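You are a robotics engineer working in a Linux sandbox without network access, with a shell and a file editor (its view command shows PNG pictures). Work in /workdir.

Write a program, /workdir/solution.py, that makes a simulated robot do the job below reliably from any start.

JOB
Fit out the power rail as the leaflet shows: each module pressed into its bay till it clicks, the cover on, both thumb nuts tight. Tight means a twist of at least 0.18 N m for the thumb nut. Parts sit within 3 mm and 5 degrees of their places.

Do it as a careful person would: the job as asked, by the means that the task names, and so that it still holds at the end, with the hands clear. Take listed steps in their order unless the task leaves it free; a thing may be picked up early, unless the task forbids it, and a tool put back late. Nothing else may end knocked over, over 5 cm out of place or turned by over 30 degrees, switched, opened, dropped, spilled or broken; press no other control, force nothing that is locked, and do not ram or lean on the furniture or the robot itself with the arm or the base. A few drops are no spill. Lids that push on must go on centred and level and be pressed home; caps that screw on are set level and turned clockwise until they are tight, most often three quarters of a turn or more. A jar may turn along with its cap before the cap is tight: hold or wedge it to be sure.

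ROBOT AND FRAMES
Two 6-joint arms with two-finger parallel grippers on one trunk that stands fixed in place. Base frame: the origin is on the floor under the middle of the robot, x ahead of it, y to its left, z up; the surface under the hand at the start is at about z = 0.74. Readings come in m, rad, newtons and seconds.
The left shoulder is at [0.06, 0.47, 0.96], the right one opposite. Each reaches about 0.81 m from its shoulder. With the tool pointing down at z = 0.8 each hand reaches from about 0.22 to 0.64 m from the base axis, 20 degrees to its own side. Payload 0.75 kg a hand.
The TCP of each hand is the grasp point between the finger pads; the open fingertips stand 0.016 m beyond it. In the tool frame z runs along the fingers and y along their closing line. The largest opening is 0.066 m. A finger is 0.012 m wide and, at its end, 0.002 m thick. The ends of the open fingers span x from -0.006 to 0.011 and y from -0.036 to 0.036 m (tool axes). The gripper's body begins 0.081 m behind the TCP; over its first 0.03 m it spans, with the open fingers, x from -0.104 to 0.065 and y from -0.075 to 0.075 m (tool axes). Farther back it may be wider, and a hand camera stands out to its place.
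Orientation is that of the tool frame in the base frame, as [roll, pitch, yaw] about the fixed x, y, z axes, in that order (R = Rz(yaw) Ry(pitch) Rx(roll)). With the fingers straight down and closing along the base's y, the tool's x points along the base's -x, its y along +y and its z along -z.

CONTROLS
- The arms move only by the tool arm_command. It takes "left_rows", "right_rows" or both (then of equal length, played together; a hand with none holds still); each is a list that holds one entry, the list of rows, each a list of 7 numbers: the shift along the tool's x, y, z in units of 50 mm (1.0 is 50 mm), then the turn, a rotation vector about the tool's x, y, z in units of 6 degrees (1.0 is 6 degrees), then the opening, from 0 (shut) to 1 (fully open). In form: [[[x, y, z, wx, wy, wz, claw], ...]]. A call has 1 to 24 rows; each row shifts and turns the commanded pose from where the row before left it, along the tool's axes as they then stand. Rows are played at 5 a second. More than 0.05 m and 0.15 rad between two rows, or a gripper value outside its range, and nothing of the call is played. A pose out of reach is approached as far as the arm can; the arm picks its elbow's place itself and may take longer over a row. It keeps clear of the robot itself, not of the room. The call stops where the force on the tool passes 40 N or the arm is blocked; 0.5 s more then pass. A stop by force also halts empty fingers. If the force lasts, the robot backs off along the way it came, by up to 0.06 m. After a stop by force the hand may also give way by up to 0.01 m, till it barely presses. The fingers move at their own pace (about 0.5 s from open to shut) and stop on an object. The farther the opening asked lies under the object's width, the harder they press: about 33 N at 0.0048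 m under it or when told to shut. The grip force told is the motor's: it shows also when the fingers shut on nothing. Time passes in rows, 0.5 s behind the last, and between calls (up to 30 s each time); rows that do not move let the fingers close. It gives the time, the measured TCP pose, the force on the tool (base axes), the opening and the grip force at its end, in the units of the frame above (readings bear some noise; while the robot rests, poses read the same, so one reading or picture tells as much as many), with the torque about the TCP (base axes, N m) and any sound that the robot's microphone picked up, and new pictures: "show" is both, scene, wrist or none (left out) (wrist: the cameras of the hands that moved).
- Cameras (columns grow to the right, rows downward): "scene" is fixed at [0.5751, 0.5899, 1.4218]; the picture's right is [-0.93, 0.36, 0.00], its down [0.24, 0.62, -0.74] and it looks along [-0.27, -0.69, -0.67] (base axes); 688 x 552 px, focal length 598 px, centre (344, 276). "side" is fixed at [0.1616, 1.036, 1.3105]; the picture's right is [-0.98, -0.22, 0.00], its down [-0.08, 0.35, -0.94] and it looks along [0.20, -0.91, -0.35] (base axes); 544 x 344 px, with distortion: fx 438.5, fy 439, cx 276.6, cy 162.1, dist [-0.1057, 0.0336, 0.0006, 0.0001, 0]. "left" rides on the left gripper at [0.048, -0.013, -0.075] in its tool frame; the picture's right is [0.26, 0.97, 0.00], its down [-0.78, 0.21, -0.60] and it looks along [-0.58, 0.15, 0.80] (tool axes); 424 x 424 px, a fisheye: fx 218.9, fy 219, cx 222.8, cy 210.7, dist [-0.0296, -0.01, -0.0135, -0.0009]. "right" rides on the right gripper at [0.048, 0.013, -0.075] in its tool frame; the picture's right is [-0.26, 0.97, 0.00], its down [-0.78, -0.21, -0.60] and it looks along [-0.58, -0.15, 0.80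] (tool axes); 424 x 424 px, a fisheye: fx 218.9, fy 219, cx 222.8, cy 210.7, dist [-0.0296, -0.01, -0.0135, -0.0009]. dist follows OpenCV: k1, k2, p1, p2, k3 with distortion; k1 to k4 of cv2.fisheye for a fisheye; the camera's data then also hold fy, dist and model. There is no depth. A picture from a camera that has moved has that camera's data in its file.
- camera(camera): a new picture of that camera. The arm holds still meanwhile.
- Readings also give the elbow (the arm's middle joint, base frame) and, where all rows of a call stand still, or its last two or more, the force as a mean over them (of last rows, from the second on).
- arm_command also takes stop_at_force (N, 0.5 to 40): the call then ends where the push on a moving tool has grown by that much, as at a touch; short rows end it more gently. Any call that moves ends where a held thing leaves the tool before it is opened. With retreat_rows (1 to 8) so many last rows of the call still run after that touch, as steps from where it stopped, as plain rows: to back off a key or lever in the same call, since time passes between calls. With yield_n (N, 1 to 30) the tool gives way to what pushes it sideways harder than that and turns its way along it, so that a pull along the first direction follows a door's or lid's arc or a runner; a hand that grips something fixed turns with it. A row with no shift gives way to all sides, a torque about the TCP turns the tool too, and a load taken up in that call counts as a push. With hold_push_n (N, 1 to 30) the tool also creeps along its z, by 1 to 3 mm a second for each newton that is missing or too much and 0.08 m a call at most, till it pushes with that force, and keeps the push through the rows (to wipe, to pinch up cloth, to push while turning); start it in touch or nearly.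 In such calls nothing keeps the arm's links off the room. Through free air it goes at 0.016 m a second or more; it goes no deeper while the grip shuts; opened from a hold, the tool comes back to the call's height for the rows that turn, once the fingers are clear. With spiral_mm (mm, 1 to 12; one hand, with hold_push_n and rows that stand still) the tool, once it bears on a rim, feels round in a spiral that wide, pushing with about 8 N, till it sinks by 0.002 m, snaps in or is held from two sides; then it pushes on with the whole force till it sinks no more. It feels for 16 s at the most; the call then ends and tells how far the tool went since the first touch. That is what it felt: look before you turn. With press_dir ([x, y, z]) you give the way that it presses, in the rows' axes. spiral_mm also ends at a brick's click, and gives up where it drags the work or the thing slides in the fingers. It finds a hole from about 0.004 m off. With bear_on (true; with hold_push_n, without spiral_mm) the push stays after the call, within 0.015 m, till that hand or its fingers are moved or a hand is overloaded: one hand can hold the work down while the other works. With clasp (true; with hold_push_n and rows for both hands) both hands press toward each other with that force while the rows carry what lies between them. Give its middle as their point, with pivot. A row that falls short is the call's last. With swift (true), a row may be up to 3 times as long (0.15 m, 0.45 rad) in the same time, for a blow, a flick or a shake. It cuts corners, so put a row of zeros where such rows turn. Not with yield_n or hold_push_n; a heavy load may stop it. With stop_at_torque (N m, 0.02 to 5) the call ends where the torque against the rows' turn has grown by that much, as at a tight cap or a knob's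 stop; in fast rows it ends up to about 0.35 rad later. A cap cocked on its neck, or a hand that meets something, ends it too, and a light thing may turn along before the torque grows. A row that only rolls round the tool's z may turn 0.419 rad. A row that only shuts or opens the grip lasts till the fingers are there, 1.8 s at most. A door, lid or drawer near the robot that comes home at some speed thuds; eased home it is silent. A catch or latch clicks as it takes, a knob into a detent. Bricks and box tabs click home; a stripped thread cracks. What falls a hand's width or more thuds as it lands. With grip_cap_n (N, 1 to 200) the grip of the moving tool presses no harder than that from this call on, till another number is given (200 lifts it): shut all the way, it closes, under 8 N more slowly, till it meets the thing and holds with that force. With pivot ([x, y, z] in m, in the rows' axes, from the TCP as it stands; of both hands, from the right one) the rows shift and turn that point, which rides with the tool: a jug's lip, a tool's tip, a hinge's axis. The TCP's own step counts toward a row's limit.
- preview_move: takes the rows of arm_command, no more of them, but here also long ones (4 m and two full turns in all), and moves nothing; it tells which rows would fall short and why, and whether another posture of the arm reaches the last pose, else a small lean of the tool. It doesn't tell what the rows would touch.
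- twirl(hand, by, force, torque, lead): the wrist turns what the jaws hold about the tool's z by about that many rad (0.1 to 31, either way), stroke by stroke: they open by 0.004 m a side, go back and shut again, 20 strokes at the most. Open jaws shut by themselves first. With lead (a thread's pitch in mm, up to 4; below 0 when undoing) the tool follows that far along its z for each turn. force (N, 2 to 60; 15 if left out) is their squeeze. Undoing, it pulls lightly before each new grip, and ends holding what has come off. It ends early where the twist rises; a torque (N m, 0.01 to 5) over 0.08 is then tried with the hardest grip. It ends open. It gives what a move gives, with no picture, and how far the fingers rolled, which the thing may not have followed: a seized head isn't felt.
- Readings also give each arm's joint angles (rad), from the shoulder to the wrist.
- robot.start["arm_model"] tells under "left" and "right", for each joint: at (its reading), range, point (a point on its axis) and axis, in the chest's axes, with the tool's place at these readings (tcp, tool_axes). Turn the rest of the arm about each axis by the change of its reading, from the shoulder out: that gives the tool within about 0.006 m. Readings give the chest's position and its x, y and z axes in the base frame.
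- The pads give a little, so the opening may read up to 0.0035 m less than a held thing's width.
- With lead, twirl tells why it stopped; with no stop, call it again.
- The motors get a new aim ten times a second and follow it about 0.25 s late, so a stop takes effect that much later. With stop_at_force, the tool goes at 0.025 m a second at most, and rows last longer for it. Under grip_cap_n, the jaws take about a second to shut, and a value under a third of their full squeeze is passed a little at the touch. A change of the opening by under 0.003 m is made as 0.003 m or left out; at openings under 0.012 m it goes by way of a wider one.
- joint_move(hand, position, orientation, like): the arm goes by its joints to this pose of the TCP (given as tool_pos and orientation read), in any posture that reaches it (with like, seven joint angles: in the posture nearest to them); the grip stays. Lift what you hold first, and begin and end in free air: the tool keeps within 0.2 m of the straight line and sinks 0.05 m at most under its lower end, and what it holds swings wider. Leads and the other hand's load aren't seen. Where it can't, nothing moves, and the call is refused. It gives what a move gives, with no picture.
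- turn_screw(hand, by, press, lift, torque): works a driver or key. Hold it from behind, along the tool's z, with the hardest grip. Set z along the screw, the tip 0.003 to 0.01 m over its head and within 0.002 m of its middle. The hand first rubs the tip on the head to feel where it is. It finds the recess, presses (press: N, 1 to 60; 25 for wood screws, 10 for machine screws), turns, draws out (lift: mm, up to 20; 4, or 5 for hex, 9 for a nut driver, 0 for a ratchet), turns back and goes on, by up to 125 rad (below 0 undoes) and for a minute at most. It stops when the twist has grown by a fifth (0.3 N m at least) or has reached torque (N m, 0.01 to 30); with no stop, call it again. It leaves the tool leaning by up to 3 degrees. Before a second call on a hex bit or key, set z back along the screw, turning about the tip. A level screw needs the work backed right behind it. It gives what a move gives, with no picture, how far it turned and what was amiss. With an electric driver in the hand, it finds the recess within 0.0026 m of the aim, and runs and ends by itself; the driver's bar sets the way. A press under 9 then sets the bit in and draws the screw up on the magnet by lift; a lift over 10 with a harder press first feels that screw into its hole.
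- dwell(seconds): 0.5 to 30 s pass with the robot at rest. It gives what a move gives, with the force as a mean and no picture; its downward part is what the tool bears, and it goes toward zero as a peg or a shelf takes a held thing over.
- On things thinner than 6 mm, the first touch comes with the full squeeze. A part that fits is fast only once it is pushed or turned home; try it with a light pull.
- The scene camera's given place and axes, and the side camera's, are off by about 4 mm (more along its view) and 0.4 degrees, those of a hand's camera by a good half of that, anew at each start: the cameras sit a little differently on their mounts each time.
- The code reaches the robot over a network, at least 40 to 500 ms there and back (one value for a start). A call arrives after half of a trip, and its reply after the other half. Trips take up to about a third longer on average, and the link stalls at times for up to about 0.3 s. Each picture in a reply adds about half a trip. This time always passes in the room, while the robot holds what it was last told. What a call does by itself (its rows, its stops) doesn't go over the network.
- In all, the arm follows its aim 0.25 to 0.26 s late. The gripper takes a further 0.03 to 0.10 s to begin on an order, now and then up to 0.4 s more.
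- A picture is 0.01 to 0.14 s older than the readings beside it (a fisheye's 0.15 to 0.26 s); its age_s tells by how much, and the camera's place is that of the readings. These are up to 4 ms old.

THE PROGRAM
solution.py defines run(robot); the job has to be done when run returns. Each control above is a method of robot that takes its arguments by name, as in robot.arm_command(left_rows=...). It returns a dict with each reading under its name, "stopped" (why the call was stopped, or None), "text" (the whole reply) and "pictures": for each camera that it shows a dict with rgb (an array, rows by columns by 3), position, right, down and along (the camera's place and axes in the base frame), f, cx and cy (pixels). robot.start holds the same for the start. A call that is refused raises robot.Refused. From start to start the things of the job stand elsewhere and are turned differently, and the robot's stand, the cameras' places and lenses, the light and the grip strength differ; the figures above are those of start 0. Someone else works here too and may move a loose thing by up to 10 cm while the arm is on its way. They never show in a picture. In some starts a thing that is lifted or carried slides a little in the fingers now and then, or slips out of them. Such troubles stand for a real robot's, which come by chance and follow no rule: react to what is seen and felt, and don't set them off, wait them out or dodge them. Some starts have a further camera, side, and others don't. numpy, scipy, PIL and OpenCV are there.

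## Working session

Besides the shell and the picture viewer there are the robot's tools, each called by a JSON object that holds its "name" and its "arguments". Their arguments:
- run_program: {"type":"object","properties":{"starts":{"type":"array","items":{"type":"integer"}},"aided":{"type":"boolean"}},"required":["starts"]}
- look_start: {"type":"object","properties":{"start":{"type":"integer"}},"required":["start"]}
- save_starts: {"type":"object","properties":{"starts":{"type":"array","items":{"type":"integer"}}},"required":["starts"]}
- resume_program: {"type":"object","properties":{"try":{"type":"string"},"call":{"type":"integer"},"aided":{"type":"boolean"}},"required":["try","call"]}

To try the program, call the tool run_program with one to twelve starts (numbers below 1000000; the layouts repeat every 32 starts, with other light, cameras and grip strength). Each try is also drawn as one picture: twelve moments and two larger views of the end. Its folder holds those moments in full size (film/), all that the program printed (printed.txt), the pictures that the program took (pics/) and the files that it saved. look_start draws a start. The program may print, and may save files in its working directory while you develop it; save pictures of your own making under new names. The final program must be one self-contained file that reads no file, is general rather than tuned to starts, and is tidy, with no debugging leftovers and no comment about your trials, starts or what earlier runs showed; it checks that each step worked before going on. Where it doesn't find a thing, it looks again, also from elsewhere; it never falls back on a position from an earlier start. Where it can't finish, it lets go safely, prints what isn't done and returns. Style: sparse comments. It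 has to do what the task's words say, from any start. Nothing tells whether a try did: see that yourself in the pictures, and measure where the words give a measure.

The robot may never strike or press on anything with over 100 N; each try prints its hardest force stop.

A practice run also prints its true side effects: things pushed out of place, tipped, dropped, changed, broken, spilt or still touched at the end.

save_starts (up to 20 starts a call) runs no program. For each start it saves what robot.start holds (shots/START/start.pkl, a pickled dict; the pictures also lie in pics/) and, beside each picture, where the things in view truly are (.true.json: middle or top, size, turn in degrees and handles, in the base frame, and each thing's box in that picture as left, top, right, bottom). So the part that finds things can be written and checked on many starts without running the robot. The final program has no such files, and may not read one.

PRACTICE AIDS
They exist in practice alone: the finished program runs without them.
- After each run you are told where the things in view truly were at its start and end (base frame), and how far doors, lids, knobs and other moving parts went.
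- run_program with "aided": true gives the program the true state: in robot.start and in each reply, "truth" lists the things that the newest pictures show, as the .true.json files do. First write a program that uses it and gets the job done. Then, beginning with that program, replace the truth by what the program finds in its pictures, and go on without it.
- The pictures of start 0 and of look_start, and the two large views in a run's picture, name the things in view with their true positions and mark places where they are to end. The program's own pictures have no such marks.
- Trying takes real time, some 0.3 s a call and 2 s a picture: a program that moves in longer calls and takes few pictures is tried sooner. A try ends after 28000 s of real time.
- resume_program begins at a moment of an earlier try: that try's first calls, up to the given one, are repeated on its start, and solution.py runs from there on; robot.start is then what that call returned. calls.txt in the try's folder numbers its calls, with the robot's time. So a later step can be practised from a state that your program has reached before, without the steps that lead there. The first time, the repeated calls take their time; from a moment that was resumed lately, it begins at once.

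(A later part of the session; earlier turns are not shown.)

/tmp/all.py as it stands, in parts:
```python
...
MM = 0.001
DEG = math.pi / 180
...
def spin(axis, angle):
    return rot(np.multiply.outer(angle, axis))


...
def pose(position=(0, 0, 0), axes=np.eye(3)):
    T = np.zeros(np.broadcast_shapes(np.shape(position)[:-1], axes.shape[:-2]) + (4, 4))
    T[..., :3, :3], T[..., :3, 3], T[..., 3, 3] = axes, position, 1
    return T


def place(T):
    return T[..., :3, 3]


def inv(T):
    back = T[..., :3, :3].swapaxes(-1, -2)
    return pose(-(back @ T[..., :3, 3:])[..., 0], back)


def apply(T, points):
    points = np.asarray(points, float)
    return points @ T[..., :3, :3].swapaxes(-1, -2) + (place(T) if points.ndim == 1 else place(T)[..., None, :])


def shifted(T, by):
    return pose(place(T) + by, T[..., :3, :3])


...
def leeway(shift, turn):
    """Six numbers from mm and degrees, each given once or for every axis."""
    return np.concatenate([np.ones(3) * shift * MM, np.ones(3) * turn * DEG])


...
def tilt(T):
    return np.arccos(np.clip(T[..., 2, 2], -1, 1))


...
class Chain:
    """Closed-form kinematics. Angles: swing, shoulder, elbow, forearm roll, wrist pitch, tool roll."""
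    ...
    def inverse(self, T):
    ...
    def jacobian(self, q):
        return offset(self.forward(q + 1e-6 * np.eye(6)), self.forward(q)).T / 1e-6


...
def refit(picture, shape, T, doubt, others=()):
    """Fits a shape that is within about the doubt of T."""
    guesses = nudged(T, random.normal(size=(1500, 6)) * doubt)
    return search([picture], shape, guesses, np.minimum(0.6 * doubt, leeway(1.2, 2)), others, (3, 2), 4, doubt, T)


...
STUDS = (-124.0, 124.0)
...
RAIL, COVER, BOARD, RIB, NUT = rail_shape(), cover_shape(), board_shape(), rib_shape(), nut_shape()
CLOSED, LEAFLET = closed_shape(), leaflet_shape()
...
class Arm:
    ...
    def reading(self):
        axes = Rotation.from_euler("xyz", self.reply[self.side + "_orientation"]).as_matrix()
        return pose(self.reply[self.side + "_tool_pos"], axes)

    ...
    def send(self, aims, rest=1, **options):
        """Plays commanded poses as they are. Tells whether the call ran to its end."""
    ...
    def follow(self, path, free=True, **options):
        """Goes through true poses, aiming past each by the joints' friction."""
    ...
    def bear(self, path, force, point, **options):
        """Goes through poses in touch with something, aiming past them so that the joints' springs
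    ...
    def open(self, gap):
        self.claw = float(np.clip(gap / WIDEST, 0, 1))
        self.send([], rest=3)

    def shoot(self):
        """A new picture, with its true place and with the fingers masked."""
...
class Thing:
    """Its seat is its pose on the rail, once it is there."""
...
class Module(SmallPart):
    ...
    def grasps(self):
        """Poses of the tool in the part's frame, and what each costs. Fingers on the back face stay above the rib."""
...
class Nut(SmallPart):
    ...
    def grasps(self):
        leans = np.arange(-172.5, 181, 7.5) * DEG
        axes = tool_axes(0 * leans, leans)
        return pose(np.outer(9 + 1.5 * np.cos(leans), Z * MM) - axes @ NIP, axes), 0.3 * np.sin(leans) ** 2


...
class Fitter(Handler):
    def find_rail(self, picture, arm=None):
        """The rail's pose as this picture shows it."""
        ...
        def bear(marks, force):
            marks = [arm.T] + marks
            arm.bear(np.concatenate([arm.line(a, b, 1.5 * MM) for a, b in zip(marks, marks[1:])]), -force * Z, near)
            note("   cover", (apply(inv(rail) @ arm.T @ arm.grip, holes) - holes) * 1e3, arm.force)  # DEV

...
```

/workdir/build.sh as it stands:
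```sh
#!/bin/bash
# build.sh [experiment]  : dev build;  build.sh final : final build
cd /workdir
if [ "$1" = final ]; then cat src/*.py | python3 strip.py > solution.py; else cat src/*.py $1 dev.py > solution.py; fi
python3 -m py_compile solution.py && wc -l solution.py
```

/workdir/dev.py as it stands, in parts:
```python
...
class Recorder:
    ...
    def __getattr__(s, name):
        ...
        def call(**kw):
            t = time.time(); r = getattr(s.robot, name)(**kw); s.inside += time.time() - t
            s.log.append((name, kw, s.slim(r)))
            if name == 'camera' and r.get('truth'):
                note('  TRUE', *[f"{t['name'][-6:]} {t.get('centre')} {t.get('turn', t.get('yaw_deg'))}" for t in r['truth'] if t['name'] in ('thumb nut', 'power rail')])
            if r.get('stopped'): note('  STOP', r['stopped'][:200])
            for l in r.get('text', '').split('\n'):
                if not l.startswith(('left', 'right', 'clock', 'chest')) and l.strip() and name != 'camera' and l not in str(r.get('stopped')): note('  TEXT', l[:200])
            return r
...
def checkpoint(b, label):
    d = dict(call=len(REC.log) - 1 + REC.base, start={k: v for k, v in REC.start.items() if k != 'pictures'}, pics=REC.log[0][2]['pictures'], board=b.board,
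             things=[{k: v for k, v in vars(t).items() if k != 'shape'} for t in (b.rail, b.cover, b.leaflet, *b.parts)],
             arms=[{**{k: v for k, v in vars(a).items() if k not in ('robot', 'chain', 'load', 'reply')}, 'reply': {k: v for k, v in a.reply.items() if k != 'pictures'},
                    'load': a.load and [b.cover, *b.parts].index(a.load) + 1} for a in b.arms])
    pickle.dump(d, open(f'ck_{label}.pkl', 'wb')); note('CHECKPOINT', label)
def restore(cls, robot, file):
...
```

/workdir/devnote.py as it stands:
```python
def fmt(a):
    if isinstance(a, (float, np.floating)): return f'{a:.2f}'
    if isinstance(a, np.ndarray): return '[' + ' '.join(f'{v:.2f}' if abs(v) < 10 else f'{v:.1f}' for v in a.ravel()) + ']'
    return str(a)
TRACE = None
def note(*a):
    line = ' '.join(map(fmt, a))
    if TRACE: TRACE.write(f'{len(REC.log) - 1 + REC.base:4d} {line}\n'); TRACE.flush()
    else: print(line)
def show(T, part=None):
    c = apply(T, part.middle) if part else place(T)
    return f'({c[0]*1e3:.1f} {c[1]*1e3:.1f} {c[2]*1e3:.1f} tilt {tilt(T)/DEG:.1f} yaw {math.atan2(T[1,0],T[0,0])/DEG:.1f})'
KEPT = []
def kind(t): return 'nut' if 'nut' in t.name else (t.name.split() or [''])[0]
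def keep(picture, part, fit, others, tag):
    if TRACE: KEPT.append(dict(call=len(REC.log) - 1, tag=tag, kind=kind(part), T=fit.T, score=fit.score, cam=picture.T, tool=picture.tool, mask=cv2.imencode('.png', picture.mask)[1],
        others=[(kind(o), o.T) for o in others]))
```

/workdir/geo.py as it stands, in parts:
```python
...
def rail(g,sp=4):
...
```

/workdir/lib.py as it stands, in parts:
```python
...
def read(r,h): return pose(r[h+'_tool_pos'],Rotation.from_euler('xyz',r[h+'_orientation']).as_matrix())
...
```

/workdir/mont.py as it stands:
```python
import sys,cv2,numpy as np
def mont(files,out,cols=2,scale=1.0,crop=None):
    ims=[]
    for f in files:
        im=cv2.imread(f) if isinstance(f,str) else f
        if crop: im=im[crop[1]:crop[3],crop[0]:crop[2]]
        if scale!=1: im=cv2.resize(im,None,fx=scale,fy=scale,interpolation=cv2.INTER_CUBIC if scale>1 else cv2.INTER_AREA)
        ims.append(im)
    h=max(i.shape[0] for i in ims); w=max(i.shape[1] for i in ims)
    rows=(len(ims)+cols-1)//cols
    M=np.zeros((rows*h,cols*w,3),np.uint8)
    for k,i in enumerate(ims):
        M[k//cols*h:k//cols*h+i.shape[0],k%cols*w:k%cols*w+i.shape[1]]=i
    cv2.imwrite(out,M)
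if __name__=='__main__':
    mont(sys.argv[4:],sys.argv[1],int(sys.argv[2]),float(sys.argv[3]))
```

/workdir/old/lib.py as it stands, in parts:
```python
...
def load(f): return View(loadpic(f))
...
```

```bash
cd /workdir; grep -v CHECKP runs/018_start4/trace.txt | cut -c1-170; sed -i "s/t.get('turn', t.get('yaw_deg'))/t.get('yaw'), t.get('tilt')/" dev.py; python3 - <<'E'
import pickle
for e in pickle.load(open('/workdir/runs/018_start4/log.pkl','rb')):
    if e[0]=='camera': print([(t['centre'],t['yaw'],t['tilt'],t['foot_top_z']) for t in e[2]['truth'] if t['name'] in('thumb nut','power rail')])
E
python3 kv.py 018_start4 0 40 1
```

```text
 264 arc 2.81 [-250.0 -355.0]
 265 stroke 0 True [1.51 -0.45 59.8] 4.53 [-12.0 3.20 0.40] [-0.05 -0.15 0.08]
 266    open [1.53 -0.34 60.0] 4.55 [-4.25 1.83 -0.58] [-0.06 -0.07 0.03]
 267    back [0.12 0.19 64.4] 109.94 [-10.4 6.90 0.00] [-0.10 -0.06 -0.05]
 268   TRUE mb nut [0.599, 0.14, 0.818] None mb nut [0.506, -0.317, 0.753] None r rail [0.599, 0.016, 0.781] None
 268 rail 0.63 183 [-0.05 -0.16 0.20 -0.08 0.37 -0.07]
 268    nut 0.76 [-0.49 0.38 58.8] [-0.97 1.20 57.3]
 270    at [-0.76 -0.50 57.4] 110.16 [-2.30 0.50 2.20] [-0.02 0.09 -0.01]
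 271    shut 25.00 [-0.25 -0.60 57.2] 110.04 [-7.31 5.60 1.22] [-0.04 -0.17 -0.07]
 272 stroke 1 True [0.29 -0.38 56.9] 4.32 [-12.2 5.00 0.60] [0.06 -0.40 0.06]
 273    open [0.29 -0.38 57.0] 4.26 [-3.43 1.67 -0.64] [-0.06 -0.08 0.05]
 274    back [-0.11 1.50 62.0] 110.13 [-9.90 7.90 -0.70] [-0.05 -0.10 -0.04]
 275   TRUE mb nut [0.599, 0.141, 0.818] None mb nut [0.506, -0.317, 0.753] None r rail [0.599, 0.017, 0.781] None
 275 rail 0.63 179 [0.12 0.22 -0.08 -0.01 0.44 0.16]
 275    nut 0.76 [-0.68 1.21 58.1] [-1.18 0.56 57.3]
 277    at [-0.31 -0.14 57.4] 110.16 [-4.80 3.30 1.30] [0.11 0.07 0.01]
 278    shut 24.50 [-0.01 -0.12 57.2] 110.27 [-2.96 2.31 2.36] [-0.11 0.22 -0.01]
 279 stroke 2 True [0.11 -0.13 56.9] 4.17 [-10.3 4.90 0.20] [0.14 -0.35 0.06]
 280    open [0.21 -0.02 57.0] 4.08 [-3.15 1.41 -0.33] [-0.04 -0.07 0.01]
 281    back [0.34 -0.10 60.2] 109.84 [-9.80 7.30 0.20] [-0.13 -0.03 -0.06]
 282   TRUE mb nut [0.6, 0.141, 0.817] None mb nut [0.506, -0.317, 0.753] None r rail [0.6, 0.017, 0.781] None
 282 rail 0.64 181 [0.27 -0.03 0.09 -0.04 0.45 -0.00]
 282    nut 0.74 [-0.39 0.84 58.1] [-1.51 0.82 57.3]
 284    at [-0.15 1.77 62.2] 110.31 [2.90 -1.20 -1.60] [-0.13 -0.02 -0.04]
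 285    shut 25.00 [-0.65 1.88 62.6] 110.30 [2.36 -0.88 -0.68] [-0.06 -0.13 -0.08]
 286 stroke 3 True [2.53 0.25 61.8] 4.14 [-11.4 3.70 4.20] [0.06 -0.33 0.13]
 287    open [2.54 0.25 62.1] 4.03 [-5.98 2.60 -0.86] [-0.04 -0.06 0.01]
 288    back [-0.03 0.20 59.6] 110.13 [-9.20 7.10 0.20] [-0.13 -0.07 -0.03]
 289   TRUE mb nut [0.6, 0.14, 0.817] None mb nut [0.506, -0.317, 0.753] None r rail [0.6, 0.016, 0.781] None
 289 rail 0.60 179 [0.39 -0.04 -0.29 0.07 0.51 0.16]
 289    nut 0.73 [-0.45 1.24 57.9] [-1.03 1.01 57.3]
 291    at [-0.73 1.27 60.6] 110.29 [0.20 -0.10 -3.10] [-0.08 -0.05 0.03]
 292    shut 24.50 [-0.61 1.27 61.3] 110.19 [7.05 -5.45 -0.65] [0.13 0.06 0.03]
 293 stroke 4 True [1.72 0.30 60.9] 4.89 [-7.20 1.90 4.10] [0.04 -0.17 0.10]
 294    open [1.82 0.30 61.1] 4.78 [-4.23 2.06 -0.54] [-0.08 -0.02 0.06]
 295    back [-0.55 -1.50 57.7] 110.14 [-10.0 9.10 0.80] [-0.14 -0.07 -0.06]
 296   TRUE mb nut [0.6, 0.14, 0.817] None mb nut [0.506, -0.317, 0.753] None r rail [0.6, 0.016, 0.781] None
 296 rail 0.61 176 [0.06 -0.31 0.12 0.04 0.51 0.09]
 296    nut 0.66 [-0.29 1.28 57.7] [-1.27 0.69 57.3]
 298    at [0.01 -0.33 57.2] 109.94 [-10.2 7.50 1.40] [-0.10 -0.10 -0.06]
 299    shut 25.00 [-0.02 -0.33 57.2] 110.05 [-7.04 5.59 0.69] [-0.23 -0.03 -0.10]
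 300 stroke 5 True [-0.37 0.35 56.8] 4.50 [-12.1 5.30 1.20] [0.05 -0.43 0.05]
 301    open [-0.36 0.45 56.9] 4.50 [-3.28 1.51 -0.35] [-0.07 -0.04 -0.01]
 302    back [-0.70 -1.26 58.3] 110.05 [-10.4 7.90 -0.10] [-0.12 -0.07 -0.01]
 303   TRUE mb nut [0.6, 0.14, 0.817] None mb nut [0.506, -0.317, 0.753] None r rail [0.6, 0.016, 0.781] None
 303 rail 0.63 178 [0.19 0.15 -0.13 0.07 0.46 -0.00]
 303    nut 0.70 [-0.15 1.02 57.6] [-1.80 0.40 57.3]
 305    at [1.67 1.58 65.2] 110.27 [-0.70 0.10 -2.80] [-0.08 -0.11 -0.03]
 306    shut 24.20 [-0.19 1.69 66.1] 110.24 [5.52 -3.89 0.95] [0.00 0.11 0.05]
 307 stroke 6 True [1.64 1.08 65.6] 4.63 [-9.90 4.50 5.70] [-0.02 -0.17 0.10]
 308    open [1.65 1.08 66.0] 4.52 [-6.44 2.91 -0.93] [-0.04 -0.12 0.05]
 309    back [-0.85 -0.43 58.1] 110.12 [-10.4 8.10 0.10] [-0.14 -0.09 -0.02]
 310   TRUE mb nut [0.601, 0.14, 0.816] None mb nut [0.506, -0.317, 0.753] None r rail [0.6, 0.016, 0.781] None
 310 rail 0.61 177 [0.21 -0.49 0.28 -0.11 0.41 -0.40]
 310    nut 0.68 [-0.56 0.58 56.9] [-0.97 1.55 57.3]
 312    at [-0.20 0.12 56.2] 109.88 [11.2 -7.50 -1.30] [-0.14 -0.08 -0.04]
 313    shut 25.00 [-0.10 -2.90 55.7] 109.86 [5.29 -3.69 -1.05] [-0.13 -0.27 -0.03]
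 314 stroke 7 True [-0.45 -2.47 55.4] 4.72 [-10.7 3.90 1.70] [0.08 -0.31 0.08]
 315    open [-0.34 -2.46 55.5] 4.60 [-2.77 1.30 -0.44] [-0.03 0.00 0.01]
 316    back [-1.02 -2.26 58.7] 109.75 [-10.7 8.40 0.30] [-0.13 -0.03 -0.05]
 317   TRUE mb nut [0.599, 0.14, 0.816] None mb nut [0.506, -0.317, 0.753] None r rail [0.599, 0.016, 0.781] None
 317 rail 0.61 177 [-0.90 -0.14 -0.07 -0.09 0.41 0.50]
 317    nut 0.70 [-0.57 1.12 56.3] [-1.51 0.26 57.3]
 319    at [-0.16 -1.13 55.9] 110.21 [-3.50 2.40 1.30] [0.12 0.10 0.02]
 320    shut 24.50 [-0.37 -0.82 56.0] 110.29 [-10.9 7.38 0.71] [-0.18 -0.26 -0.08]
 321 stroke 8 True [-0.58 -0.45 55.6] 4.43 [-10.7 4.00 2.40] [0.11 -0.53 0.12]
 322    open [-0.58 -0.45 55.7] 4.32 [-2.26 1.00 -0.16] [-0.06 -0.01 0.00]
 323    back [-0.91 -0.22 57.6] 110.13 [-9.90 7.60 0.80] [-0.09 -0.06 -0.03]
 324   TRUE mb nut [0.599, 0.14, 0.816] None mb nut [0.506, -0.317, 0.753] None r rail [0.599, 0.016, 0.781] None
 324 rail 0.61 177 [0.05 0.26 0.30 -0.12 0.41 0.07]
 324    nut 0.72 [-0.55 1.00 56.2] [-1.44 0.30 57.3]
 325    at [0.33 -0.34 56.0] 109.99 [-10.3 8.80 1.20] [-0.14 -0.08 -0.07]
 326    shut 25.00 [0.01 -0.13 56.1] 110.24 [-11.0 9.03 0.53] [-0.33 -0.18 -0.07]
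 327 stroke 9 True [0.23 0.05 56.0] 4.53 [-11.3 5.10 2.50] [0.09 -0.35 0.09]
 328    open [0.33 0.07 56.1] 4.57 [-2.52 1.25 -0.59] [-0.02 -0.04 0.00]
 329    back [0.36 -0.60 57.9] 109.93 [-10.0 8.80 0.20] [-0.13 -0.08 -0.04]
 330   TRUE mb nut [0.599, 0.14, 0.815] None mb nut [0.506, -0.317, 0.753] None r rail [0.599, 0.016, 0.781] None
 330 rail 0.63 179 [-0.22 -0.21 -0.37 -0.09 0.43 -0.10]
 330    nut 0.71 [-0.55 0.66 56.1] [-0.77 1.46 57.3]
 332    at [-1.18 0.24 56.8] 110.25 [2.60 -2.30 -2.40] [-0.05 0.03 0.01]
 333    shut 24.50 [-0.95 0.44 57.7] 110.18 [9.53 -7.59 -0.35] [0.24 0.19 0.03]
 334 stroke 10 True [0.83 -0.03 57.4] 4.57 [-11.4 6.00 5.00] [0.13 -0.38 0.06]
 335    open [0.85 -0.02 57.5] 4.39 [-2.99 1.56 -0.31] [-0.04 -0.05 0.02]
 336    back [-1.43 -0.21 55.5] 110.17 [-8.00 6.60 -0.10] [-0.12 -0.05 -0.05]
 337   TRUE mb nut [0.599, 0.14, 0.815] None mb nut [0.506, -0.317, 0.753] None r rail [0.599, 0.016, 0.781] None
 337 rail 0.62 172 [0.22 0.16 -0.02 -0.02 0.46 0.23]
 337    nut 0.74 [-0.29 0.92 55.9] [-1.75 0.44 57.3]
 338    at [-0.56 -0.34 55.4] 109.97 [-10.3 8.70 0.30] [-0.16 -0.09 -0.02]
 339    shut 25.00 [-0.26 -0.24 55.5] 109.98 [-10.2 8.07 -0.03] [-0.12 -0.08 -0.06]
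 340 stroke 11 True [-0.13 0.33 54.9] 4.68 [-12.8 5.90 2.30] [0.09 -0.34 0.07]
 341    open [-0.14 0.34 55.0] 4.66 [-1.65 0.95 -0.24] [-0.02 -0.04 0.02]
 342    back [-0.16 -0.57 57.1] 110.02 [-11.2 8.10 -0.70] [-0.10 -0.05 -0.04]
 343   TRUE mb nut [0.599, 0.14, 0.815] None mb nut [0.506, -0.317, 0.753] None r rail [0.599, 0.016, 0.781] None
 343 rail 0.64 177 [-0.02 0.06 -0.19 0.02 0.48 0.09]
 343    nut 0.72 [-0.46 1.06 55.5] [-0.81 1.44 57.3]
 345    at [-1.07 0.20 57.0] 110.16 [5.30 -5.30 -1.90] [-0.06 -0.02 -0.02]
 346    shut 24.50 [-1.12 -0.76 57.1] 110.18 [1.27 -1.31 -2.11] [-0.04 -0.21 -0.05]
[([0.599, 0.14, 0.818], 172.0, 0, [0.81, 0.826]), ([0.506, -0.317, 0.753], 6.0, 90, [0.734, 0.771]), ([0.599, 0.016, 0.781], -90.0, 0, [0.75, 0.813])]
[([0.599, 0.141, 0.818], 67.0, 0, [0.81, 0.826]), ([0.506, -0.317, 0.753], 6.0, 90, [0.734, 0.771]), ([0.599, 0.017, 0.781], -90.0, 0, [0.75, 0.813])]
[([0.6, 0.141, 0.817], -40.0, 0, [0.809, 0.825]), ([0.506, -0.317, 0.753], 6.0, 90, [0.734, 0.771]), ([0.6, 0.017, 0.781], -90.0, 0, [0.75, 0.813])]
[([0.6, 0.14, 0.817], -146.0, 0, [0.809, 0.825]), ([0.506, -0.317, 0.753], 6.0, 90, [0.734, 0.771]), ([0.6, 0.016, 0.781], -90.0, 0, [0.75, 0.813])]
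[([0.6, 0.14, 0.817], 109.0, 0, [0.809, 0.825]), ([0.506, -0.317, 0.753], 6.0, 90, [0.734, 0.771]), ([0.6, 0.016, 0.781], -90.0, 0, [0.75, 0.813])]
[([0.6, 0.14, 0.817], 3.0, 0, [0.809, 0.825]), ([0.506, -0.317, 0.753], 6.0, 90, [0.734, 0.771]), ([0.6, 0.016, 0.781], -90.0, 0, [0.75, 0.813])]
[([0.601, 0.14, 0.816], -102.0, 0, [0.808, 0.824]), ([0.506, -0.317, 0.753], 6.0, 90, [0.734, 0.771]), ([0.6, 0.016, 0.781], -90.0, 0, [0.75, 0.813])]
[([0.599, 0.14, 0.816], 153.0, 0, [0.808, 0.824]), ([0.506, -0.317, 0.753], 6.0, 90, [0.734, 0.771]), ([0.599, 0.016, 0.781], -90.0, 0, [0.75, 0.813])]
[([0.599, 0.14, 0.816], 47.0, 0, [0.808, 0.824]), ([0.506, -0.317, 0.753], 6.0, 90, [0.734, 0.771]), ([0.599, 0.016, 0.781], -90.0, 0, [0.75, 0.813])]
[([0.599, 0.14, 0.815], -59.0, 0, [0.807, 0.823]), ([0.506, -0.317, 0.753], 6.0, 90, [0.734, 0.771]), ([0.599, 0.016, 0.781], -90.0, 0, [0.75, 0.813])]
[([0.599, 0.14, 0.815], -163.0, 0, [0.807, 0.823]), ([0.506, -0.317, 0.753], 6.0, 90, [0.734, 0.771]), ([0.599, 0.016, 0.781], -90.0, 0, [0.75, 0.813])]
[([0.599, 0.14, 0.815], 91.0, 0, [0.807, 0.823]), ([0.506, -0.317, 0.753], 6.0, 90, [0.734, 0.771]), ([0.599, 0.016, 0.781], -90.0, 0, [0.75, 0.813])]
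```

View /workdir/v/a.png

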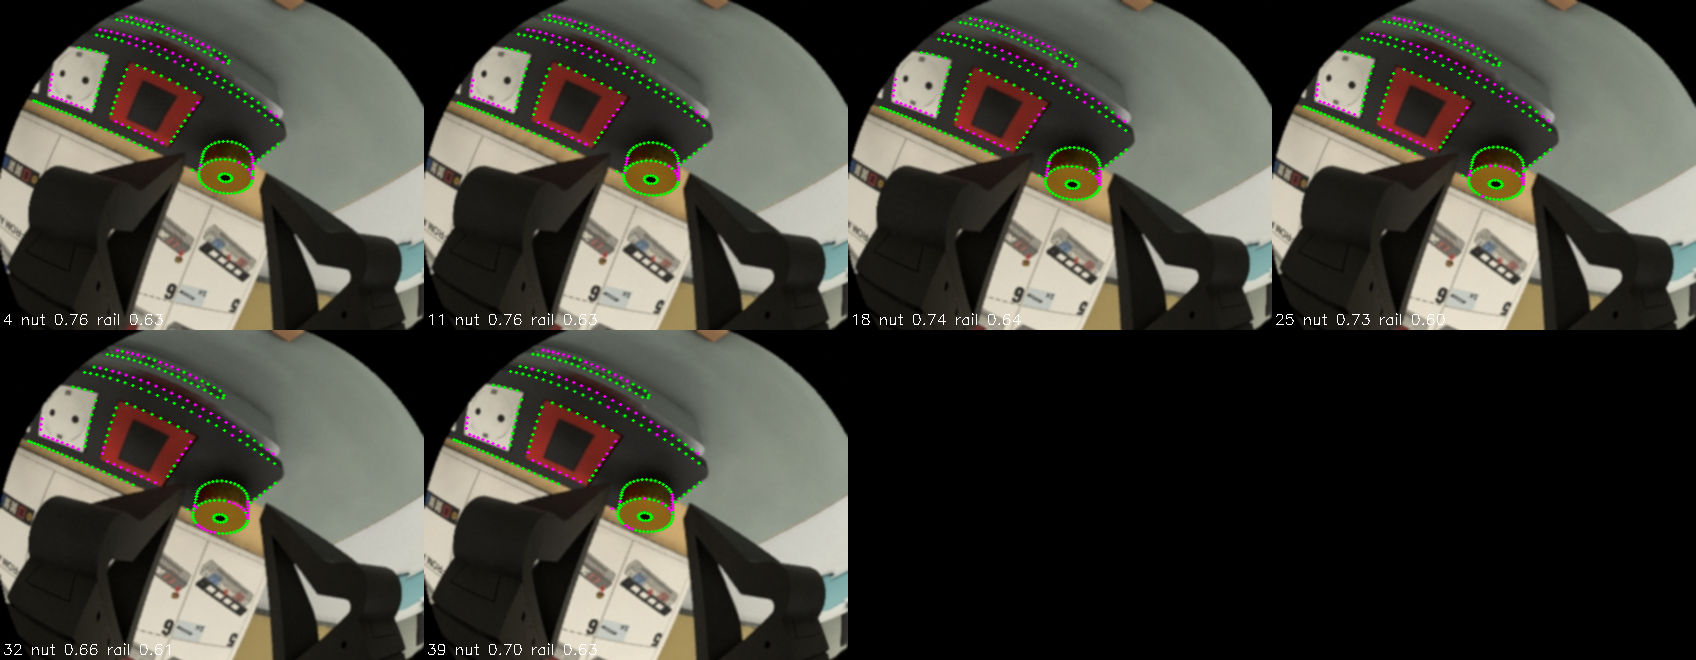

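```bash
cd /workdir
grep CHECKP runs/018_start4/trace.txt | tail -2; cat > exp/n3.py <<'E'
def run(robot):
    b = restore(Fitter, robot, '018_start4/ck_s11.pkl')
    arm = b.arms[0]; nut = b.parts[4]
    seat = pose(np.array([STUDS[0], 0, 0]) * MM)
    tools, price = nut.grasps()
    tool = tools[np.argmin(np.abs(180 - tilt(tools) / DEG - 22.5) + (tools[:, 0, 2] < 0))]
    angles = np.linspace(-250, -355, 15) * DEG
    height = 56 * MM
    at = lambda angle, z: b.rail.T @ shifted(seat, Z * z) @ pose(axes=spin(Z, angle)) @ tool
    centre = apply(inv(tool), nut.middle)
    def state():
        T = inv(b.rail.T @ seat) @ arm.T @ inv(tool)
        return apply(T, nut.middle) * 1e3 - [0, 0, 10], math.atan2(T[1, 0], T[0, 0]) / DEG, arm.force, np.array(arm.reply['left_torque'])
    for k in range(12):
        if k < 7:
            done = arm.bear(at(angles[1:], height), -1 * Z, centre, stop_at_torque=0.25)
        else:
            for a in np.linspace(angles[0], angles[-1], 36)[1:].reshape(-1, 5):
                done = arm.bear(at(a, height), -1 * Z, centre, stop_at_torque=0.3)
                note('      part', done, *state())
                if not done: break
        note('stroke', k, done, *state())
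        now = state()[1] * DEG
        arm.open(40 * MM)
        back = np.linspace(now - 2 * math.pi, angles[0], 13)
        arm.follow([*at(back, height + 6 * MM), at(angles[0], height + 3 * MM), at(angles[0], height)])
        note('   back', *state())
        if k >= 6:
            picture = arm.shoot()
            fit = refit(picture, NUT, b.rail.T @ shifted(seat, Z * height), leeway(2, 3), [Thing('', CLOSED, b.rail.T)])
            keep(picture, nut, fit, [], 'nut')
            nut.T = fit.T
            b.find_rail(picture)
            rel = inv(b.rail.T @ seat) @ fit.T
            note('   nut', fit.score, place(rel) * 1e3, rel[:3, 2] / DEG)
        height = max(height - 0.29 * MM, 54 * MM)
        arm.open(0)
        note('   shut', arm.gap * 1e3, *state())
        checkpoint(b, f't{k}')
        if not done: break
E
./build.sh exp/n3.py
```

```text
 339 CHECKPOINT s10
 346 CHECKPOINT s11
1757 solution.py
```

{"name": "resume_program", "arguments": {"try": "018_start4", "call": 346, "aided": true}}

```text
start 4: the program ran to its end; ended at 873 s after 96 calls; force stops 0; side effects: rail nut is still touched; picture: runs/019_start4/film.png
truly, at the start (base frame, m): rail cover middle [0.485, 0.015, 0.766], turned -90.0 degrees; red switch module middle [0.633, -0.204, 0.773], turned -12.0 degrees; white mains module middle [0.502, 0.24, 0.773], turned 7.0 degrees; white mains module middle [0.421, -0.252, 0.769], turned 162.0 degrees; blue charging module middle [0.416, 0.294, 0.769], turned 127.0 degrees; thumb nut middle [0.586, 0.339, 0.748], turned 163.0 degrees; thumb nut middle [0.506, -0.317, 0.753], turned 6.0 degrees; power rail board middle [0.543, 0.015, 0.751], turned -90.0 degrees; power rail middle [0.603, 0.015, 0.781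], turned -90.0 degrees; filler cap middle [0.458, -0.392, 0.748], turned 90.0 degrees; gauge cap middle [0.533, -0.392, 0.766], turned 90.0 degrees; purple cutting middle [0.444, -0.472, 0.794], turned 170.0 degrees
truly, at the end (base frame, m): rail cover middle [0.603, 0.016, 0.8], turned -91.0 degrees; red switch module middle [0.606, 0.092, 0.781], turned -92.0 degrees; white mains module middle [0.605, 0.041, 0.781], turned -91.0 degrees; white mains module middle [0.604, -0.01, 0.781], turned -91.0 degrees; blue charging module middle [0.603, -0.061, 0.781], turned -91.0 degrees; thumb nut middle [0.605, 0.139, 0.812], turned 107.0 degrees; thumb nut middle [0.506, -0.317, 0.753], turned 6.0 degrees; power rail middle [0.603, 0.016, 0.781], turned -91.0 degrees; power rail board middle [0.545, 0.015, 0.751], turned -90.0 degrees; power rail leaflet middle [0.818, 0.097, 0.873], turned -92.0 degrees; purple cutting middle [0.444, -0.472, 0.794], turned 170.0 degrees; filler cap middle [0.458, -0.392, 0.748], turned 90.0 degrees; green cutting middle [0.51, -0.472, 0.794], turned 90.0 degrees; gauge cap middle [0.533, -0.392, 0.766], turned 90.0 degrees; purple cutting middle [0.576, -0.472, 0.794], turned -110.0 degrees; cutting block middle [0.543, -0.472, 0.75], turned -90.0 degrees
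calls 96 pictures 6 real 330 in calls 329 cpu 2 clock 873.2
```

```bash
cd /workdir; cat runs/019_start4/trace.txt | cut -c1-170
```

```text
 347 stroke 0 True [0.10 -0.61 57.2] 4.45 [-15.5 5.40 3.20] [0.20 -0.31 0.10]
 350    back [-0.48 -0.18 54.0] 109.99 [-8.60 6.70 0.80] [-0.09 -0.04 -0.03]
 351    shut 25.00 [-0.99 -0.46 53.4] 110.06 [-6.16 5.23 1.34] [-0.20 -0.07 -0.05]
 351 CHECKPOINT t0
 352 stroke 1 True [0.50 -0.93 53.7] 4.57 [-10.9 3.80 -1.00] [0.05 -0.40 0.13]
 355    back [1.78 -0.72 56.1] 110.03 [2.20 -1.70 2.20] [0.06 0.15 0.05]
 356    shut 24.50 [-0.28 -0.57 55.6] 110.36 [1.02 -1.36 6.48] [-0.02 0.09 0.02]
 356 CHECKPOINT t1
 357 stroke 2 True [0.08 -0.15 55.5] 4.46 [-12.7 3.90 -1.30] [0.12 -0.52 0.12]
 360    back [-0.01 0.17 56.3] 109.91 [-1.60 1.60 2.40] [0.07 0.15 0.08]
 361    shut 24.70 [-0.34 0.17 56.0] 109.95 [-8.05 6.59 2.11] [-0.07 -0.14 -0.10]
 361 CHECKPOINT t2
 362 stroke 3 True [0.73 -0.29 55.9] 4.62 [-12.0 5.10 -0.30] [0.05 -0.38 0.13]
 365    back [-0.07 -1.09 54.0] 109.97 [-7.20 4.60 0.60] [-0.03 0.09 0.04]
 366    shut 24.50 [0.03 -0.87 53.7] 109.96 [-1.08 0.57 4.49] [0.12 0.26 0.01]
 366 CHECKPOINT t3
 367 stroke 4 True [-0.56 -0.34 53.8] 4.44 [-10.0 3.10 -3.80] [0.04 -0.54 0.08]
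 370    back [0.89 0.90 56.8] 109.97 [0.40 0.80 1.10] [0.03 0.15 0.05]
 371    shut 24.70 [-0.35 1.99 56.2] 110.16 [1.88 -2.01 7.92] [0.01 0.23 0.02]
 371 CHECKPOINT t4
 372 stroke 5 True [1.96 0.54 56.1] 4.54 [-12.4 4.30 -0.80] [-0.03 -0.41 0.08]
 375    back [0.49 1.11 55.4] 110.20 [2.50 -0.40 1.90] [0.04 0.13 0.07]
 376    shut 24.70 [-0.03 1.13 55.1] 110.23 [0.40 0.06 5.10] [0.02 0.15 0.02]
 376 CHECKPOINT t5
 377 stroke 6 True [1.14 0.53 55.2] 4.39 [-12.9 4.90 0.40] [0.07 -0.41 0.09]
 380    back [1.36 0.60 56.0] 110.13 [2.00 -1.30 2.30] [0.07 0.16 0.05]
 381   TRUE mb nut [0.599, 0.14, 0.813] (71.0, 0) mb nut [0.506, -0.317, 0.753] (6.0, 90) r rail [0.6, 0.016, 0.781] (-90.0, 0)
 381 rail 0.61 175 [0.52 -0.80 0.28 -0.09 0.44 0.04]
 381    nut 0.70 [-0.62 0.78 53.5] [-0.44 1.54 57.3]
 382    shut 24.50 [-0.38 0.17 55.1] 110.18 [-8.12 6.33 2.45] [0.00 -0.11 -0.04]
 382 CHECKPOINT t6
 383       part True [-0.22 0.45 54.8] 94.91 [3.10 -2.20 11.6] [0.12 0.01 0.08]
 384       part True [-0.21 0.70 54.7] 79.93 [-1.50 -1.50 12.5] [0.32 0.22 0.05]
 385       part True [-0.00 0.88 54.7] 64.87 [0.00 -0.90 13.8] [0.22 0.23 0.06]
 386       part True [0.08 1.31 55.1] 49.96 [-13.0 6.50 0.60] [0.05 -0.22 0.04]
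 387       part True [0.11 0.90 55.0] 34.39 [-11.8 5.10 -1.20] [0.06 -0.30 0.07]
 388       part True [0.24 1.02 55.1] 19.69 [-11.8 5.60 -1.60] [-0.11 -0.35 0.07]
 389       part True [0.25 0.83 55.0] 4.79 [-12.7 4.50 -0.30] [0.01 -0.24 0.09]
 389 stroke 7 True [0.25 0.83 55.0] 4.79 [-12.7 4.50 -0.30] [0.01 -0.24 0.09]
 392    back [0.48 0.12 53.4] 109.92 [2.60 -2.30 1.70] [0.10 0.11 0.03]
 393   TRUE mb nut [0.6, 0.139, 0.812] (-38.0, 0) mb nut [0.506, -0.317, 0.753] (6.0, 90) r rail [0.6, 0.015, 0.781] (-90.0, 0)
 393 rail 0.60 173 [0.37 -0.00 -0.14 -0.08 0.45 -0.20]
 393    nut 0.72 [-0.49 0.81 53.3] [-1.11 1.37 57.3]
 394    shut 25.00 [0.23 -0.44 52.9] 110.26 [-0.23 -0.33 6.46] [-0.16 -0.07 -0.03]
 394 CHECKPOINT t7
 395       part True [-0.01 0.03 52.6] 94.94 [3.30 -4.10 12.2] [0.18 0.18 0.08]
 396       part True [-0.10 0.10 52.5] 80.14 [4.00 -3.70 10.6] [0.14 0.13 0.05]
 397       part True [-0.24 0.14 52.2] 64.96 [3.90 -4.40 11.7] [0.19 0.16 0.00]
 398       part True [-0.48 -0.13 52.5] 49.78 [-11.7 7.30 -1.90] [-0.03 -0.23 0.05]
 399       part True [-0.35 0.49 52.6] 34.88 [-12.0 6.00 0.20] [0.11 -0.20 0.06]
 400       part True [-0.35 0.40 52.5] 19.71 [-12.0 4.70 -0.20] [0.13 -0.34 0.09]
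 401       part True [-0.41 0.32 52.6] 4.55 [-14.5 6.70 -0.30] [0.02 -0.23 0.10]
 401 stroke 8 True [-0.41 0.32 52.6] 4.55 [-14.5 6.70 -0.30] [0.02 -0.23 0.10]
 404    back [0.14 -1.30 50.3] 110.15 [-5.40 3.90 1.80] [0.05 0.15 0.04]
 405   TRUE mb nut [0.6, 0.139, 0.812] (-143.0, 0) mb nut [0.506, -0.317, 0.753] (6.0, 90) r rail [0.601, 0.015, 0.781] (-90.0, 0)
 405 rail 0.62 165 [0.27 0.12 0.39 -0.07 0.40 -0.10]
 405    nut 0.67 [-0.50 0.94 52.9] [-0.69 1.73 57.3]
 406    shut 24.20 [0.61 -0.84 49.7] 110.18 [1.05 -0.93 5.80] [0.09 0.24 0.02]
 406 CHECKPOINT t8
 407       part True [0.34 -1.01 49.6] 94.92 [2.20 -2.50 9.90] [0.15 -0.02 0.10]
 408       part True [-0.10 -0.75 49.5] 79.73 [2.50 -3.40 10.3] [0.28 0.14 0.10]
 409       part True [-0.35 -0.68 49.5] 64.96 [2.30 -1.70 7.40] [0.05 -0.10 0.09]
 410       part True [-0.47 -0.41 49.9] 50.41 [-10.7 5.50 -5.90] [-0.03 -0.23 0.15]
 411       part True [-0.98 0.91 50.2] 35.92 [-2.70 0.90 -5.40] [0.10 0.25 0.23]
 412       part True [-2.31 0.94 50.6] 20.84 [-12.2 7.30 -4.10] [0.05 -0.21 0.26]
 413       part True [-3.15 1.93 51.2] 5.87 [-14.3 7.30 -4.80] [0.09 -0.29 0.33]
 413 stroke 9 True [-3.15 1.93 51.2] 5.87 [-14.3 7.30 -4.80] [0.09 -0.29 0.33]
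 416    back [0.21 -0.07 49.6] 109.92 [-9.30 7.50 -0.10] [-0.10 -0.07 -0.03]
 417   TRUE mb nut [0.602, 0.139, 0.812] (141.0, 0) mb nut [0.506, -0.317, 0.753] (6.0, 90) r rail [0.602, 0.015, 0.781] (-90.0, 0)
 417 rail 0.58 163 [1.40 -0.06 1.22 -0.10 -0.19 -0.30]
 417    nut 0.61 [1.03 1.14 52.6] [-2.53 -1.45 57.2]
 418    shut 25.00 [0.65 -2.09 48.5] 110.21 [-4.90 4.42 0.85] [-0.21 0.01 -0.08]
 418 CHECKPOINT t9
 419       part True [-0.04 -0.20 48.1] 95.23 [6.40 -6.50 7.40] [-0.08 0.05 0.09]
 420       part True [-0.29 0.15 48.2] 80.50 [4.40 -3.70 5.70] [0.17 -0.11 0.25]
 421       part True [-0.29 0.10 48.2] 65.61 [8.40 -5.70 4.90] [0.18 0.05 0.21]
 422       part True [-1.02 -0.10 49.5] 50.93 [-7.80 2.80 -5.60] [0.04 0.03 0.28]
 423       part True [-1.43 1.03 50.2] 35.44 [-11.2 6.10 -5.50] [0.00 -0.16 0.26]
 424       part True [-2.22 2.24 50.9] 20.76 [-13.0 5.10 -4.90] [0.10 -0.23 0.35]
 425       part True [-3.61 2.47 51.5] 5.51 [-7.00 3.00 -4.30] [0.08 -0.15 0.16]
 425 stroke 10 True [-3.61 2.47 51.5] 5.51 [-7.00 3.00 -4.30] [0.08 -0.15 0.16]
 428    back [0.08 0.72 55.2] 110.06 [2.40 -0.70 1.80] [-0.01 0.08 0.01]
 429   TRUE mb nut [0.605, 0.139, 0.812] (108.0, 0) mb nut [0.506, -0.317, 0.753] (6.0, 90) r rail [0.603, 0.015, 0.781] (-91.0, 0)
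 429 rail 0.59 177 [1.31 0.11 -2.16 0.12 0.25 -0.64]
 429    nut 0.70 [0.02 0.43 53.8] [-0.81 2.16 57.2]
 430    shut 25.00 [0.64 -2.08 56.9] 110.54 [-0.58 1.03 2.52] [0.08 0.04 0.07]
 430 CHECKPOINT t10
 431       part True [-0.33 0.89 54.4] 95.67 [3.30 -3.30 12.2] [0.19 0.14 0.26]
 432       part True [-0.12 1.93 53.1] 80.84 [3.90 -3.30 7.90] [0.12 0.03 0.30]
 433       part True [0.56 1.89 51.5] 65.71 [5.50 -3.10 7.10] [0.19 -0.03 0.21]
 434       part True [0.12 0.68 51.6] 51.11 [-6.70 3.30 -1.50] [0.14 -0.08 0.32]
 435       part True [0.01 0.41 52.0] 35.20 [-12.2 5.20 -0.30] [0.09 -0.21 0.25]
 436       part True [-0.08 0.40 52.5] 20.70 [-13.1 5.80 0.90] [0.01 -0.18 0.33]
 437       part True [0.12 0.33 52.7] 5.56 [-12.7 5.30 0.20] [0.05 -0.33 0.28]
 437 stroke 11 True [0.12 0.33 52.7] 5.56 [-12.7 5.30 0.20] [0.05 -0.33 0.28]
 440    back [0.35 0.10 52.6] 110.20 [1.80 -1.90 2.00] [0.05 0.18 0.07]
 441   TRUE mb nut [0.605, 0.14, 0.812] (107.0, 0) mb nut [0.506, -0.317, 0.753] (6.0, 90) r rail [0.603, 0.016, 0.781] (-91.0, 0)
 441 rail 0.54 167 [0.11 -0.08 0.32 0.09 0.16 -0.18]
 441    nut 0.66 [-0.33 1.03 53.3] [-1.44 0.08 57.3]
 442    shut 25.00 [0.06 -0.53 51.8] 110.40 [-0.99 1.46 3.52] [-0.14 -0.01 0.00]
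 442 CHECKPOINT t11
```

```bash
cd /workdir; cat > t.py <<'E'
from lib import *
log=pickle.load(open('runs/019_start4/log.pkl','rb'))
ch=Chain(log[0][2],'left')
print(log[1][2]['text'])
for i,(n,kw,r) in enumerate(log):
    if n!='arm_command' or i<30: continue
    T=read(r,'left'); q=ch.inverse(T); w=np.r_[r['left_contact_force'],r['left_torque']]
    tau=ch.jacobian(q).T@w
    if r['left_finger_gap']<.03: print(i+346,len(kw['left_rows'][0]),'grip',r['left_grip_force'],'gap',r['left_finger_gap'],'tau',tau,'q',q[3:])
E
python3 t.py
```

```text
clock: 653.6
left_tool_pos: [0.5975, 0.1433, 0.8307]
left_orientation: [-3.127, 0.406, 1.639]
left_contact_force: [-15.5, 5.4, 3.2]
left_torque: [0.2, -0.31, 0.1]
left_finger_gap: 0.0245
left_grip_force: 32.8
left_joint angles: [0.433, 1.073, 0.0, 0.621, 0.379, 1.278, -1.152]
left_elbow: [0.3251, 0.3469, 1.0511]
right_tool_pos: [0.2964, -0.4014, 0.9689]
right_orientation: [3.127, 0.016, 3.082]
right_contact_force: [0.2, -0.4, 0.8]
right_torque: [0.01, 0.02, 0.01]
right_finger_gap: 0.0281
right_grip_force: 0.1
right_joint angles: [0.276, -0.335, 0.0, 2.225, 0.009, 1.232, 0.333]
right_elbow: [0.0193, -0.4821, 1.2629]
left joints allow a turn about the tool's z of: [1.92, -4.189]
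chest position: [-0.0002, -0.0001, 0.9599]
chest axes: [[1.0, 0.0, 0.0002], [0.0, 1.0, 0.0], [-0.0002, 0.0, 1.0]]
376 3 grip 32.9 gap 0.0247 tau [-0.2  -3.83 -1.94  0.24 -0.03  0.01] q [ 0.33  1.24 -1.07]
377 15 grip 32.7 gap 0.0247 tau [-1.5   1.21  2.54  0.14  2.35  0.08] q [-0.38  1.28  1.15]
382 3 grip 33.3 gap 0.0245 tau [0.61 0.16 2.08 0.06 2.39 0.02] q [ 0.33  1.25 -1.07]
383 6 grip 32.8 gap 0.0245 tau [-0.09 -7.71 -4.91  0.67 -1.19 -0.03] q [ 0.28  1.07 -0.81]
384 6 grip 32.8 gap 0.0245 tau [-1.25 -7.45 -3.97  0.14 -0.4   0.05] q [ 0.18  0.95 -0.5 ]
385 6 grip 33.2 gap 0.0245 tau [-0.42 -8.45 -4.78  0.02 -0.79 -0.02] q [ 0.05  0.89 -0.14]
386 6 grip 33.5 gap 0.0245 tau [-0.71  1.38  3.59  0.06  2.49  0.03] q [-0.1   0.91  0.23]
387 6 grip 32.8 gap 0.0245 tau [-1.05  2.21  3.6   0.19  2.25  0.05] q [-0.24  0.96  0.6 ]
388 6 grip 32.9 gap 0.0245 tau [-0.78  2.36  3.44  0.26  2.22  0.05] q [-0.32  1.09  0.89]
389 6 grip 33.1 gap 0.0245 tau [-1.64  1.73  2.83  0.01  2.43  0.01] q [-0.38  1.27  1.14]
394 3 grip 33.0 gap 0.025 tau [ 0.48 -3.61 -1.51  0.36  0.27 -0.04] q [ 0.33  1.25 -1.07]
395 6 grip 33.2 gap 0.025 tau [-1.04 -8.1  -5.27  0.42 -1.34 -0.  ] q [ 0.28  1.07 -0.81]
396 6 grip 32.4 gap 0.025 tau [-0.63 -7.22 -5.03  0.25 -1.51 -0.  ] q [ 0.19  0.95 -0.5 ]
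397 6 grip 33.0 gap 0.025 tau [-1.09 -7.9  -5.52 -0.09 -1.67  0.04] q [ 0.05  0.89 -0.14]
398 6 grip 32.6 gap 0.025 tau [0.15 2.85 4.26 0.25 2.48 0.  ] q [-0.1   0.9   0.24]
399 6 grip 32.8 gap 0.025 tau [-0.63  1.56  3.38  0.25  2.37  0.03] q [-0.23  0.97  0.59]
400 6 grip 33.0 gap 0.025 tau [-1.3   1.6   3.04  0.24  2.22  0.06] q [-0.33  1.09  0.9 ]
401 6 grip 32.9 gap 0.025 tau [-1.02  2.12  3.39  0.25  2.92 -0.  ] q [-0.37  1.29  1.15]
406 3 grip 32.9 gap 0.0242 tau [-0.97 -5.15 -3.2   0.22 -0.76  0.04] q [ 0.33  1.26 -1.07]
407 6 grip 33.2 gap 0.0245 tau [-0.52 -6.59 -4.17  0.48 -1.01 -0.04] q [ 0.28  1.08 -0.8 ]
408 6 grip 32.9 gap 0.0245 tau [-0.91 -6.76 -4.45  0.21 -1.14 -0.  ] q [ 0.18  0.95 -0.49]
409 6 grip 32.7 gap 0.0242 tau [-0.07 -5.11 -3.51  0.08 -1.13 -0.05] q [ 0.04  0.88 -0.13]
410 6 grip 33.0 gap 0.0242 tau [-0.39  5.16  5.21  0.09  2.43 -0.09] q [-0.1   0.9   0.22]
411 6 grip 33.2 gap 0.0245 tau [-0.16  4.05  2.92  0.07  1.08 -0.27] q [-0.24  0.97  0.57]
412 6 grip 32.6 gap 0.025 tau [ 0.24  4.33  4.78  0.68  2.63 -0.16] q [-0.32  1.1   0.88]
413 6 grip 33.2 gap 0.0242 tau [-0.35  4.95  4.84  0.73  2.95 -0.19] q [-0.36  1.3   1.12]
418 3 grip 33.7 gap 0.025 tau [ 0.68 -0.31  0.76 -0.    1.05  0.01] q [ 0.33  1.24 -1.06]
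419 6 grip 33.1 gap 0.0245 tau [-1.32 -5.92 -4.85  0.07 -2.12 -0.11] q [ 0.28  1.08 -0.8 ]
420 6 grip 33.4 gap 0.0245 tau [-0.31 -4.39 -3.56  0.23 -1.4  -0.16] q [ 0.18  0.95 -0.49]
421 6 grip 32.9 gap 0.0245 tau [-0.13 -4.36 -4.43  0.04 -2.1  -0.14] q [ 0.04  0.89 -0.14]
422 6 grip 33.0 gap 0.025 tau [-0.75  4.7   4.29 -0.15  1.95 -0.26] q [-0.11  0.91  0.23]
423 6 grip 33.0 gap 0.0245 tau [-0.08  5.06  5.15  0.37  2.53 -0.19] q [-0.23  0.99  0.58]
424 6 grip 33.3 gap 0.025 tau [-1.1   4.8   4.91  0.36  2.66 -0.23] q [-0.32  1.13  0.88]
425 6 grip 32.6 gap 0.0242 tau [-0.47  3.62  2.94  0.44  1.47 -0.09] q [-0.37  1.31  1.14]
430 3 grip 32.8 gap 0.025 tau [ 0.14 -0.96  0.14  0.1   0.79 -0.03] q [ 0.33  1.25 -1.05]
431 6 grip 32.7 gap 0.0245 tau [-0.45 -8.12 -5.19  0.49 -1.25 -0.17] q [ 0.27  1.07 -0.79]
432 6 grip 32.9 gap 0.025 tau [-0.22 -5.62 -4.08  0.15 -1.35 -0.24] q [ 0.17  0.95 -0.47]
433 6 grip 32.9 gap 0.0245 tau [ 0.32 -5.31 -4.21  0.18 -1.62 -0.13] q [ 0.03  0.89 -0.12]
434 6 grip 33.2 gap 0.025 tau [-0.08  1.97  2.55  0.06  1.46 -0.24] q [-0.11  0.92  0.24]
435 6 grip 32.8 gap 0.0245 tau [-0.91  1.84  3.39  0.1   2.33 -0.15] q [-0.25  1.    0.61]
436 6 grip 33.1 gap 0.025 tau [-0.8   1.2   3.01  0.06  2.46 -0.23] q [-0.33  1.12  0.9 ]
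437 6 grip 32.6 gap 0.0245 tau [-0.99  1.44  2.48  0.13  2.34 -0.13] q [-0.37  1.33  1.14]
442 3 grip 32.9 gap 0.025 tau [ 0.21 -2.71 -1.11  0.17  0.25 -0.05] q [ 0.32  1.26 -1.04]
```

```bash
cd /workdir; cat > t.py <<'E'
import pickle,glob,numpy as np
for f in sorted(glob.glob('runs/*/log.pkl')):
    try:
        log=pickle.load(open(f,'rb'))
        rs=[e[2] for e in log if isinstance(e,tuple) and 'left_grip_force' in e[2]]
        print(f,[np.round(np.percentile([r[s+'_grip_force'] for r in rs if r[s+'_grip_force']>15] or [0],75),1) for s in('left','right')])
    except Exception as e: print(f,e)
E
python3 t.py; grep CHECKP runs/019_start4/trace.txt | tail -1
cat > exp/n4.py <<'E'
def run(robot):
    b = restore(Fitter, robot, '019_start4/ck_t11.pkl')
    arm = b.arms[0]; nut = b.parts[4]
    seat = pose(np.array([STUDS[0], 0, 0]) * MM)
    tools, price = nut.grasps()
    tool = tools[np.argmin(np.abs(180 - tilt(tools) / DEG - 22.5) + (tools[:, 0, 2] < 0))]
    height = 54 * MM
    at = lambda angle, z: b.rail.T @ shifted(seat, Z * z) @ pose(axes=spin(Z, angle)) @ tool
    centre = apply(inv(tool), nut.middle)
    def state():
        T = inv(b.rail.T @ seat) @ arm.T @ inv(tool)
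        roll = []
        for _ in range(4):
            arm.send([], rest=1)
            roll.append(np.array(arm.reply['left_torque']) @ arm.reading()[:3, 2])
        return apply(T, nut.middle) * 1e3 - [0, 0, 10], math.atan2(T[1, 0], T[0, 0]) / DEG, arm.force, np.array(roll), np.mean(roll), arm.gap * 1e3
    for a in np.arange(-253, -312, -3) * DEG:
        arm.bear(at(a, height), -1 * Z, centre)
        note('part', *state())
    note(arm.reply['text'])
    for a in np.arange(-318, -355, -12):
        for limit in (0.1, ):
            done = arm.bear(at(np.arange(a, a - 12, -2) * DEG, height), -1 * Z, centre, stop_at_torque=limit)
            note('limit', limit, done, *state())
    arm.shoot()
E
./build.sh exp/n4.py
```

```text
runs/004_start1/log.pkl [np.float64(0.0), np.float64(0.0)]
runs/005_start6/log.pkl [np.float64(0.0), np.float64(0.0)]
runs/006_start0/log.pkl [np.float64(0.0), np.float64(0.0)]
runs/006_start4/log.pkl [np.float64(0.0), np.float64(0.0)]
runs/006_start7/log.pkl [np.float64(0.0), np.float64(0.0)]
runs/007_start0/log.pkl [np.float64(0.0), np.float64(33.2)]
runs/007_start4/log.pkl [np.float64(33.2), np.float64(33.1)]
runs/008_start4/log.pkl [np.float64(33.2), np.float64(0.0)]
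runs/009_start4/log.pkl [np.float64(33.0), np.float64(0.0)]
runs/010_start4/log.pkl [np.float64(33.2), np.float64(0.0)]
runs/011_start0/log.pkl [np.float64(0.0), np.float64(33.1)]
runs/011_start1/log.pkl [np.float64(33.1), np.float64(33.1)]
runs/012_start1/log.pkl [np.float64(32.6), np.float64(33.3)]
runs/013_start0/log.pkl [np.float64(33.2), np.float64(33.0)]
runs/013_start4/log.pkl [np.float64(33.1), np.float64(33.0)]
runs/014_start4/log.pkl [np.float64(33.2), np.float64(0.0)]
runs/015_start4/log.pkl [np.float64(33.2), np.float64(0.0)]
runs/016_start4/log.pkl [np.float64(0.0), np.float64(0.0)]
runs/017_start4/log.pkl [np.float64(33.1), np.float64(0.0)]
runs/018_start4/log.pkl [np.float64(33.3), np.float64(0.0)]
runs/019_start4/log.pkl [np.float64(33.2), np.float64(0.0)]
 442 CHECKPOINT t11
1742 solution.py
```

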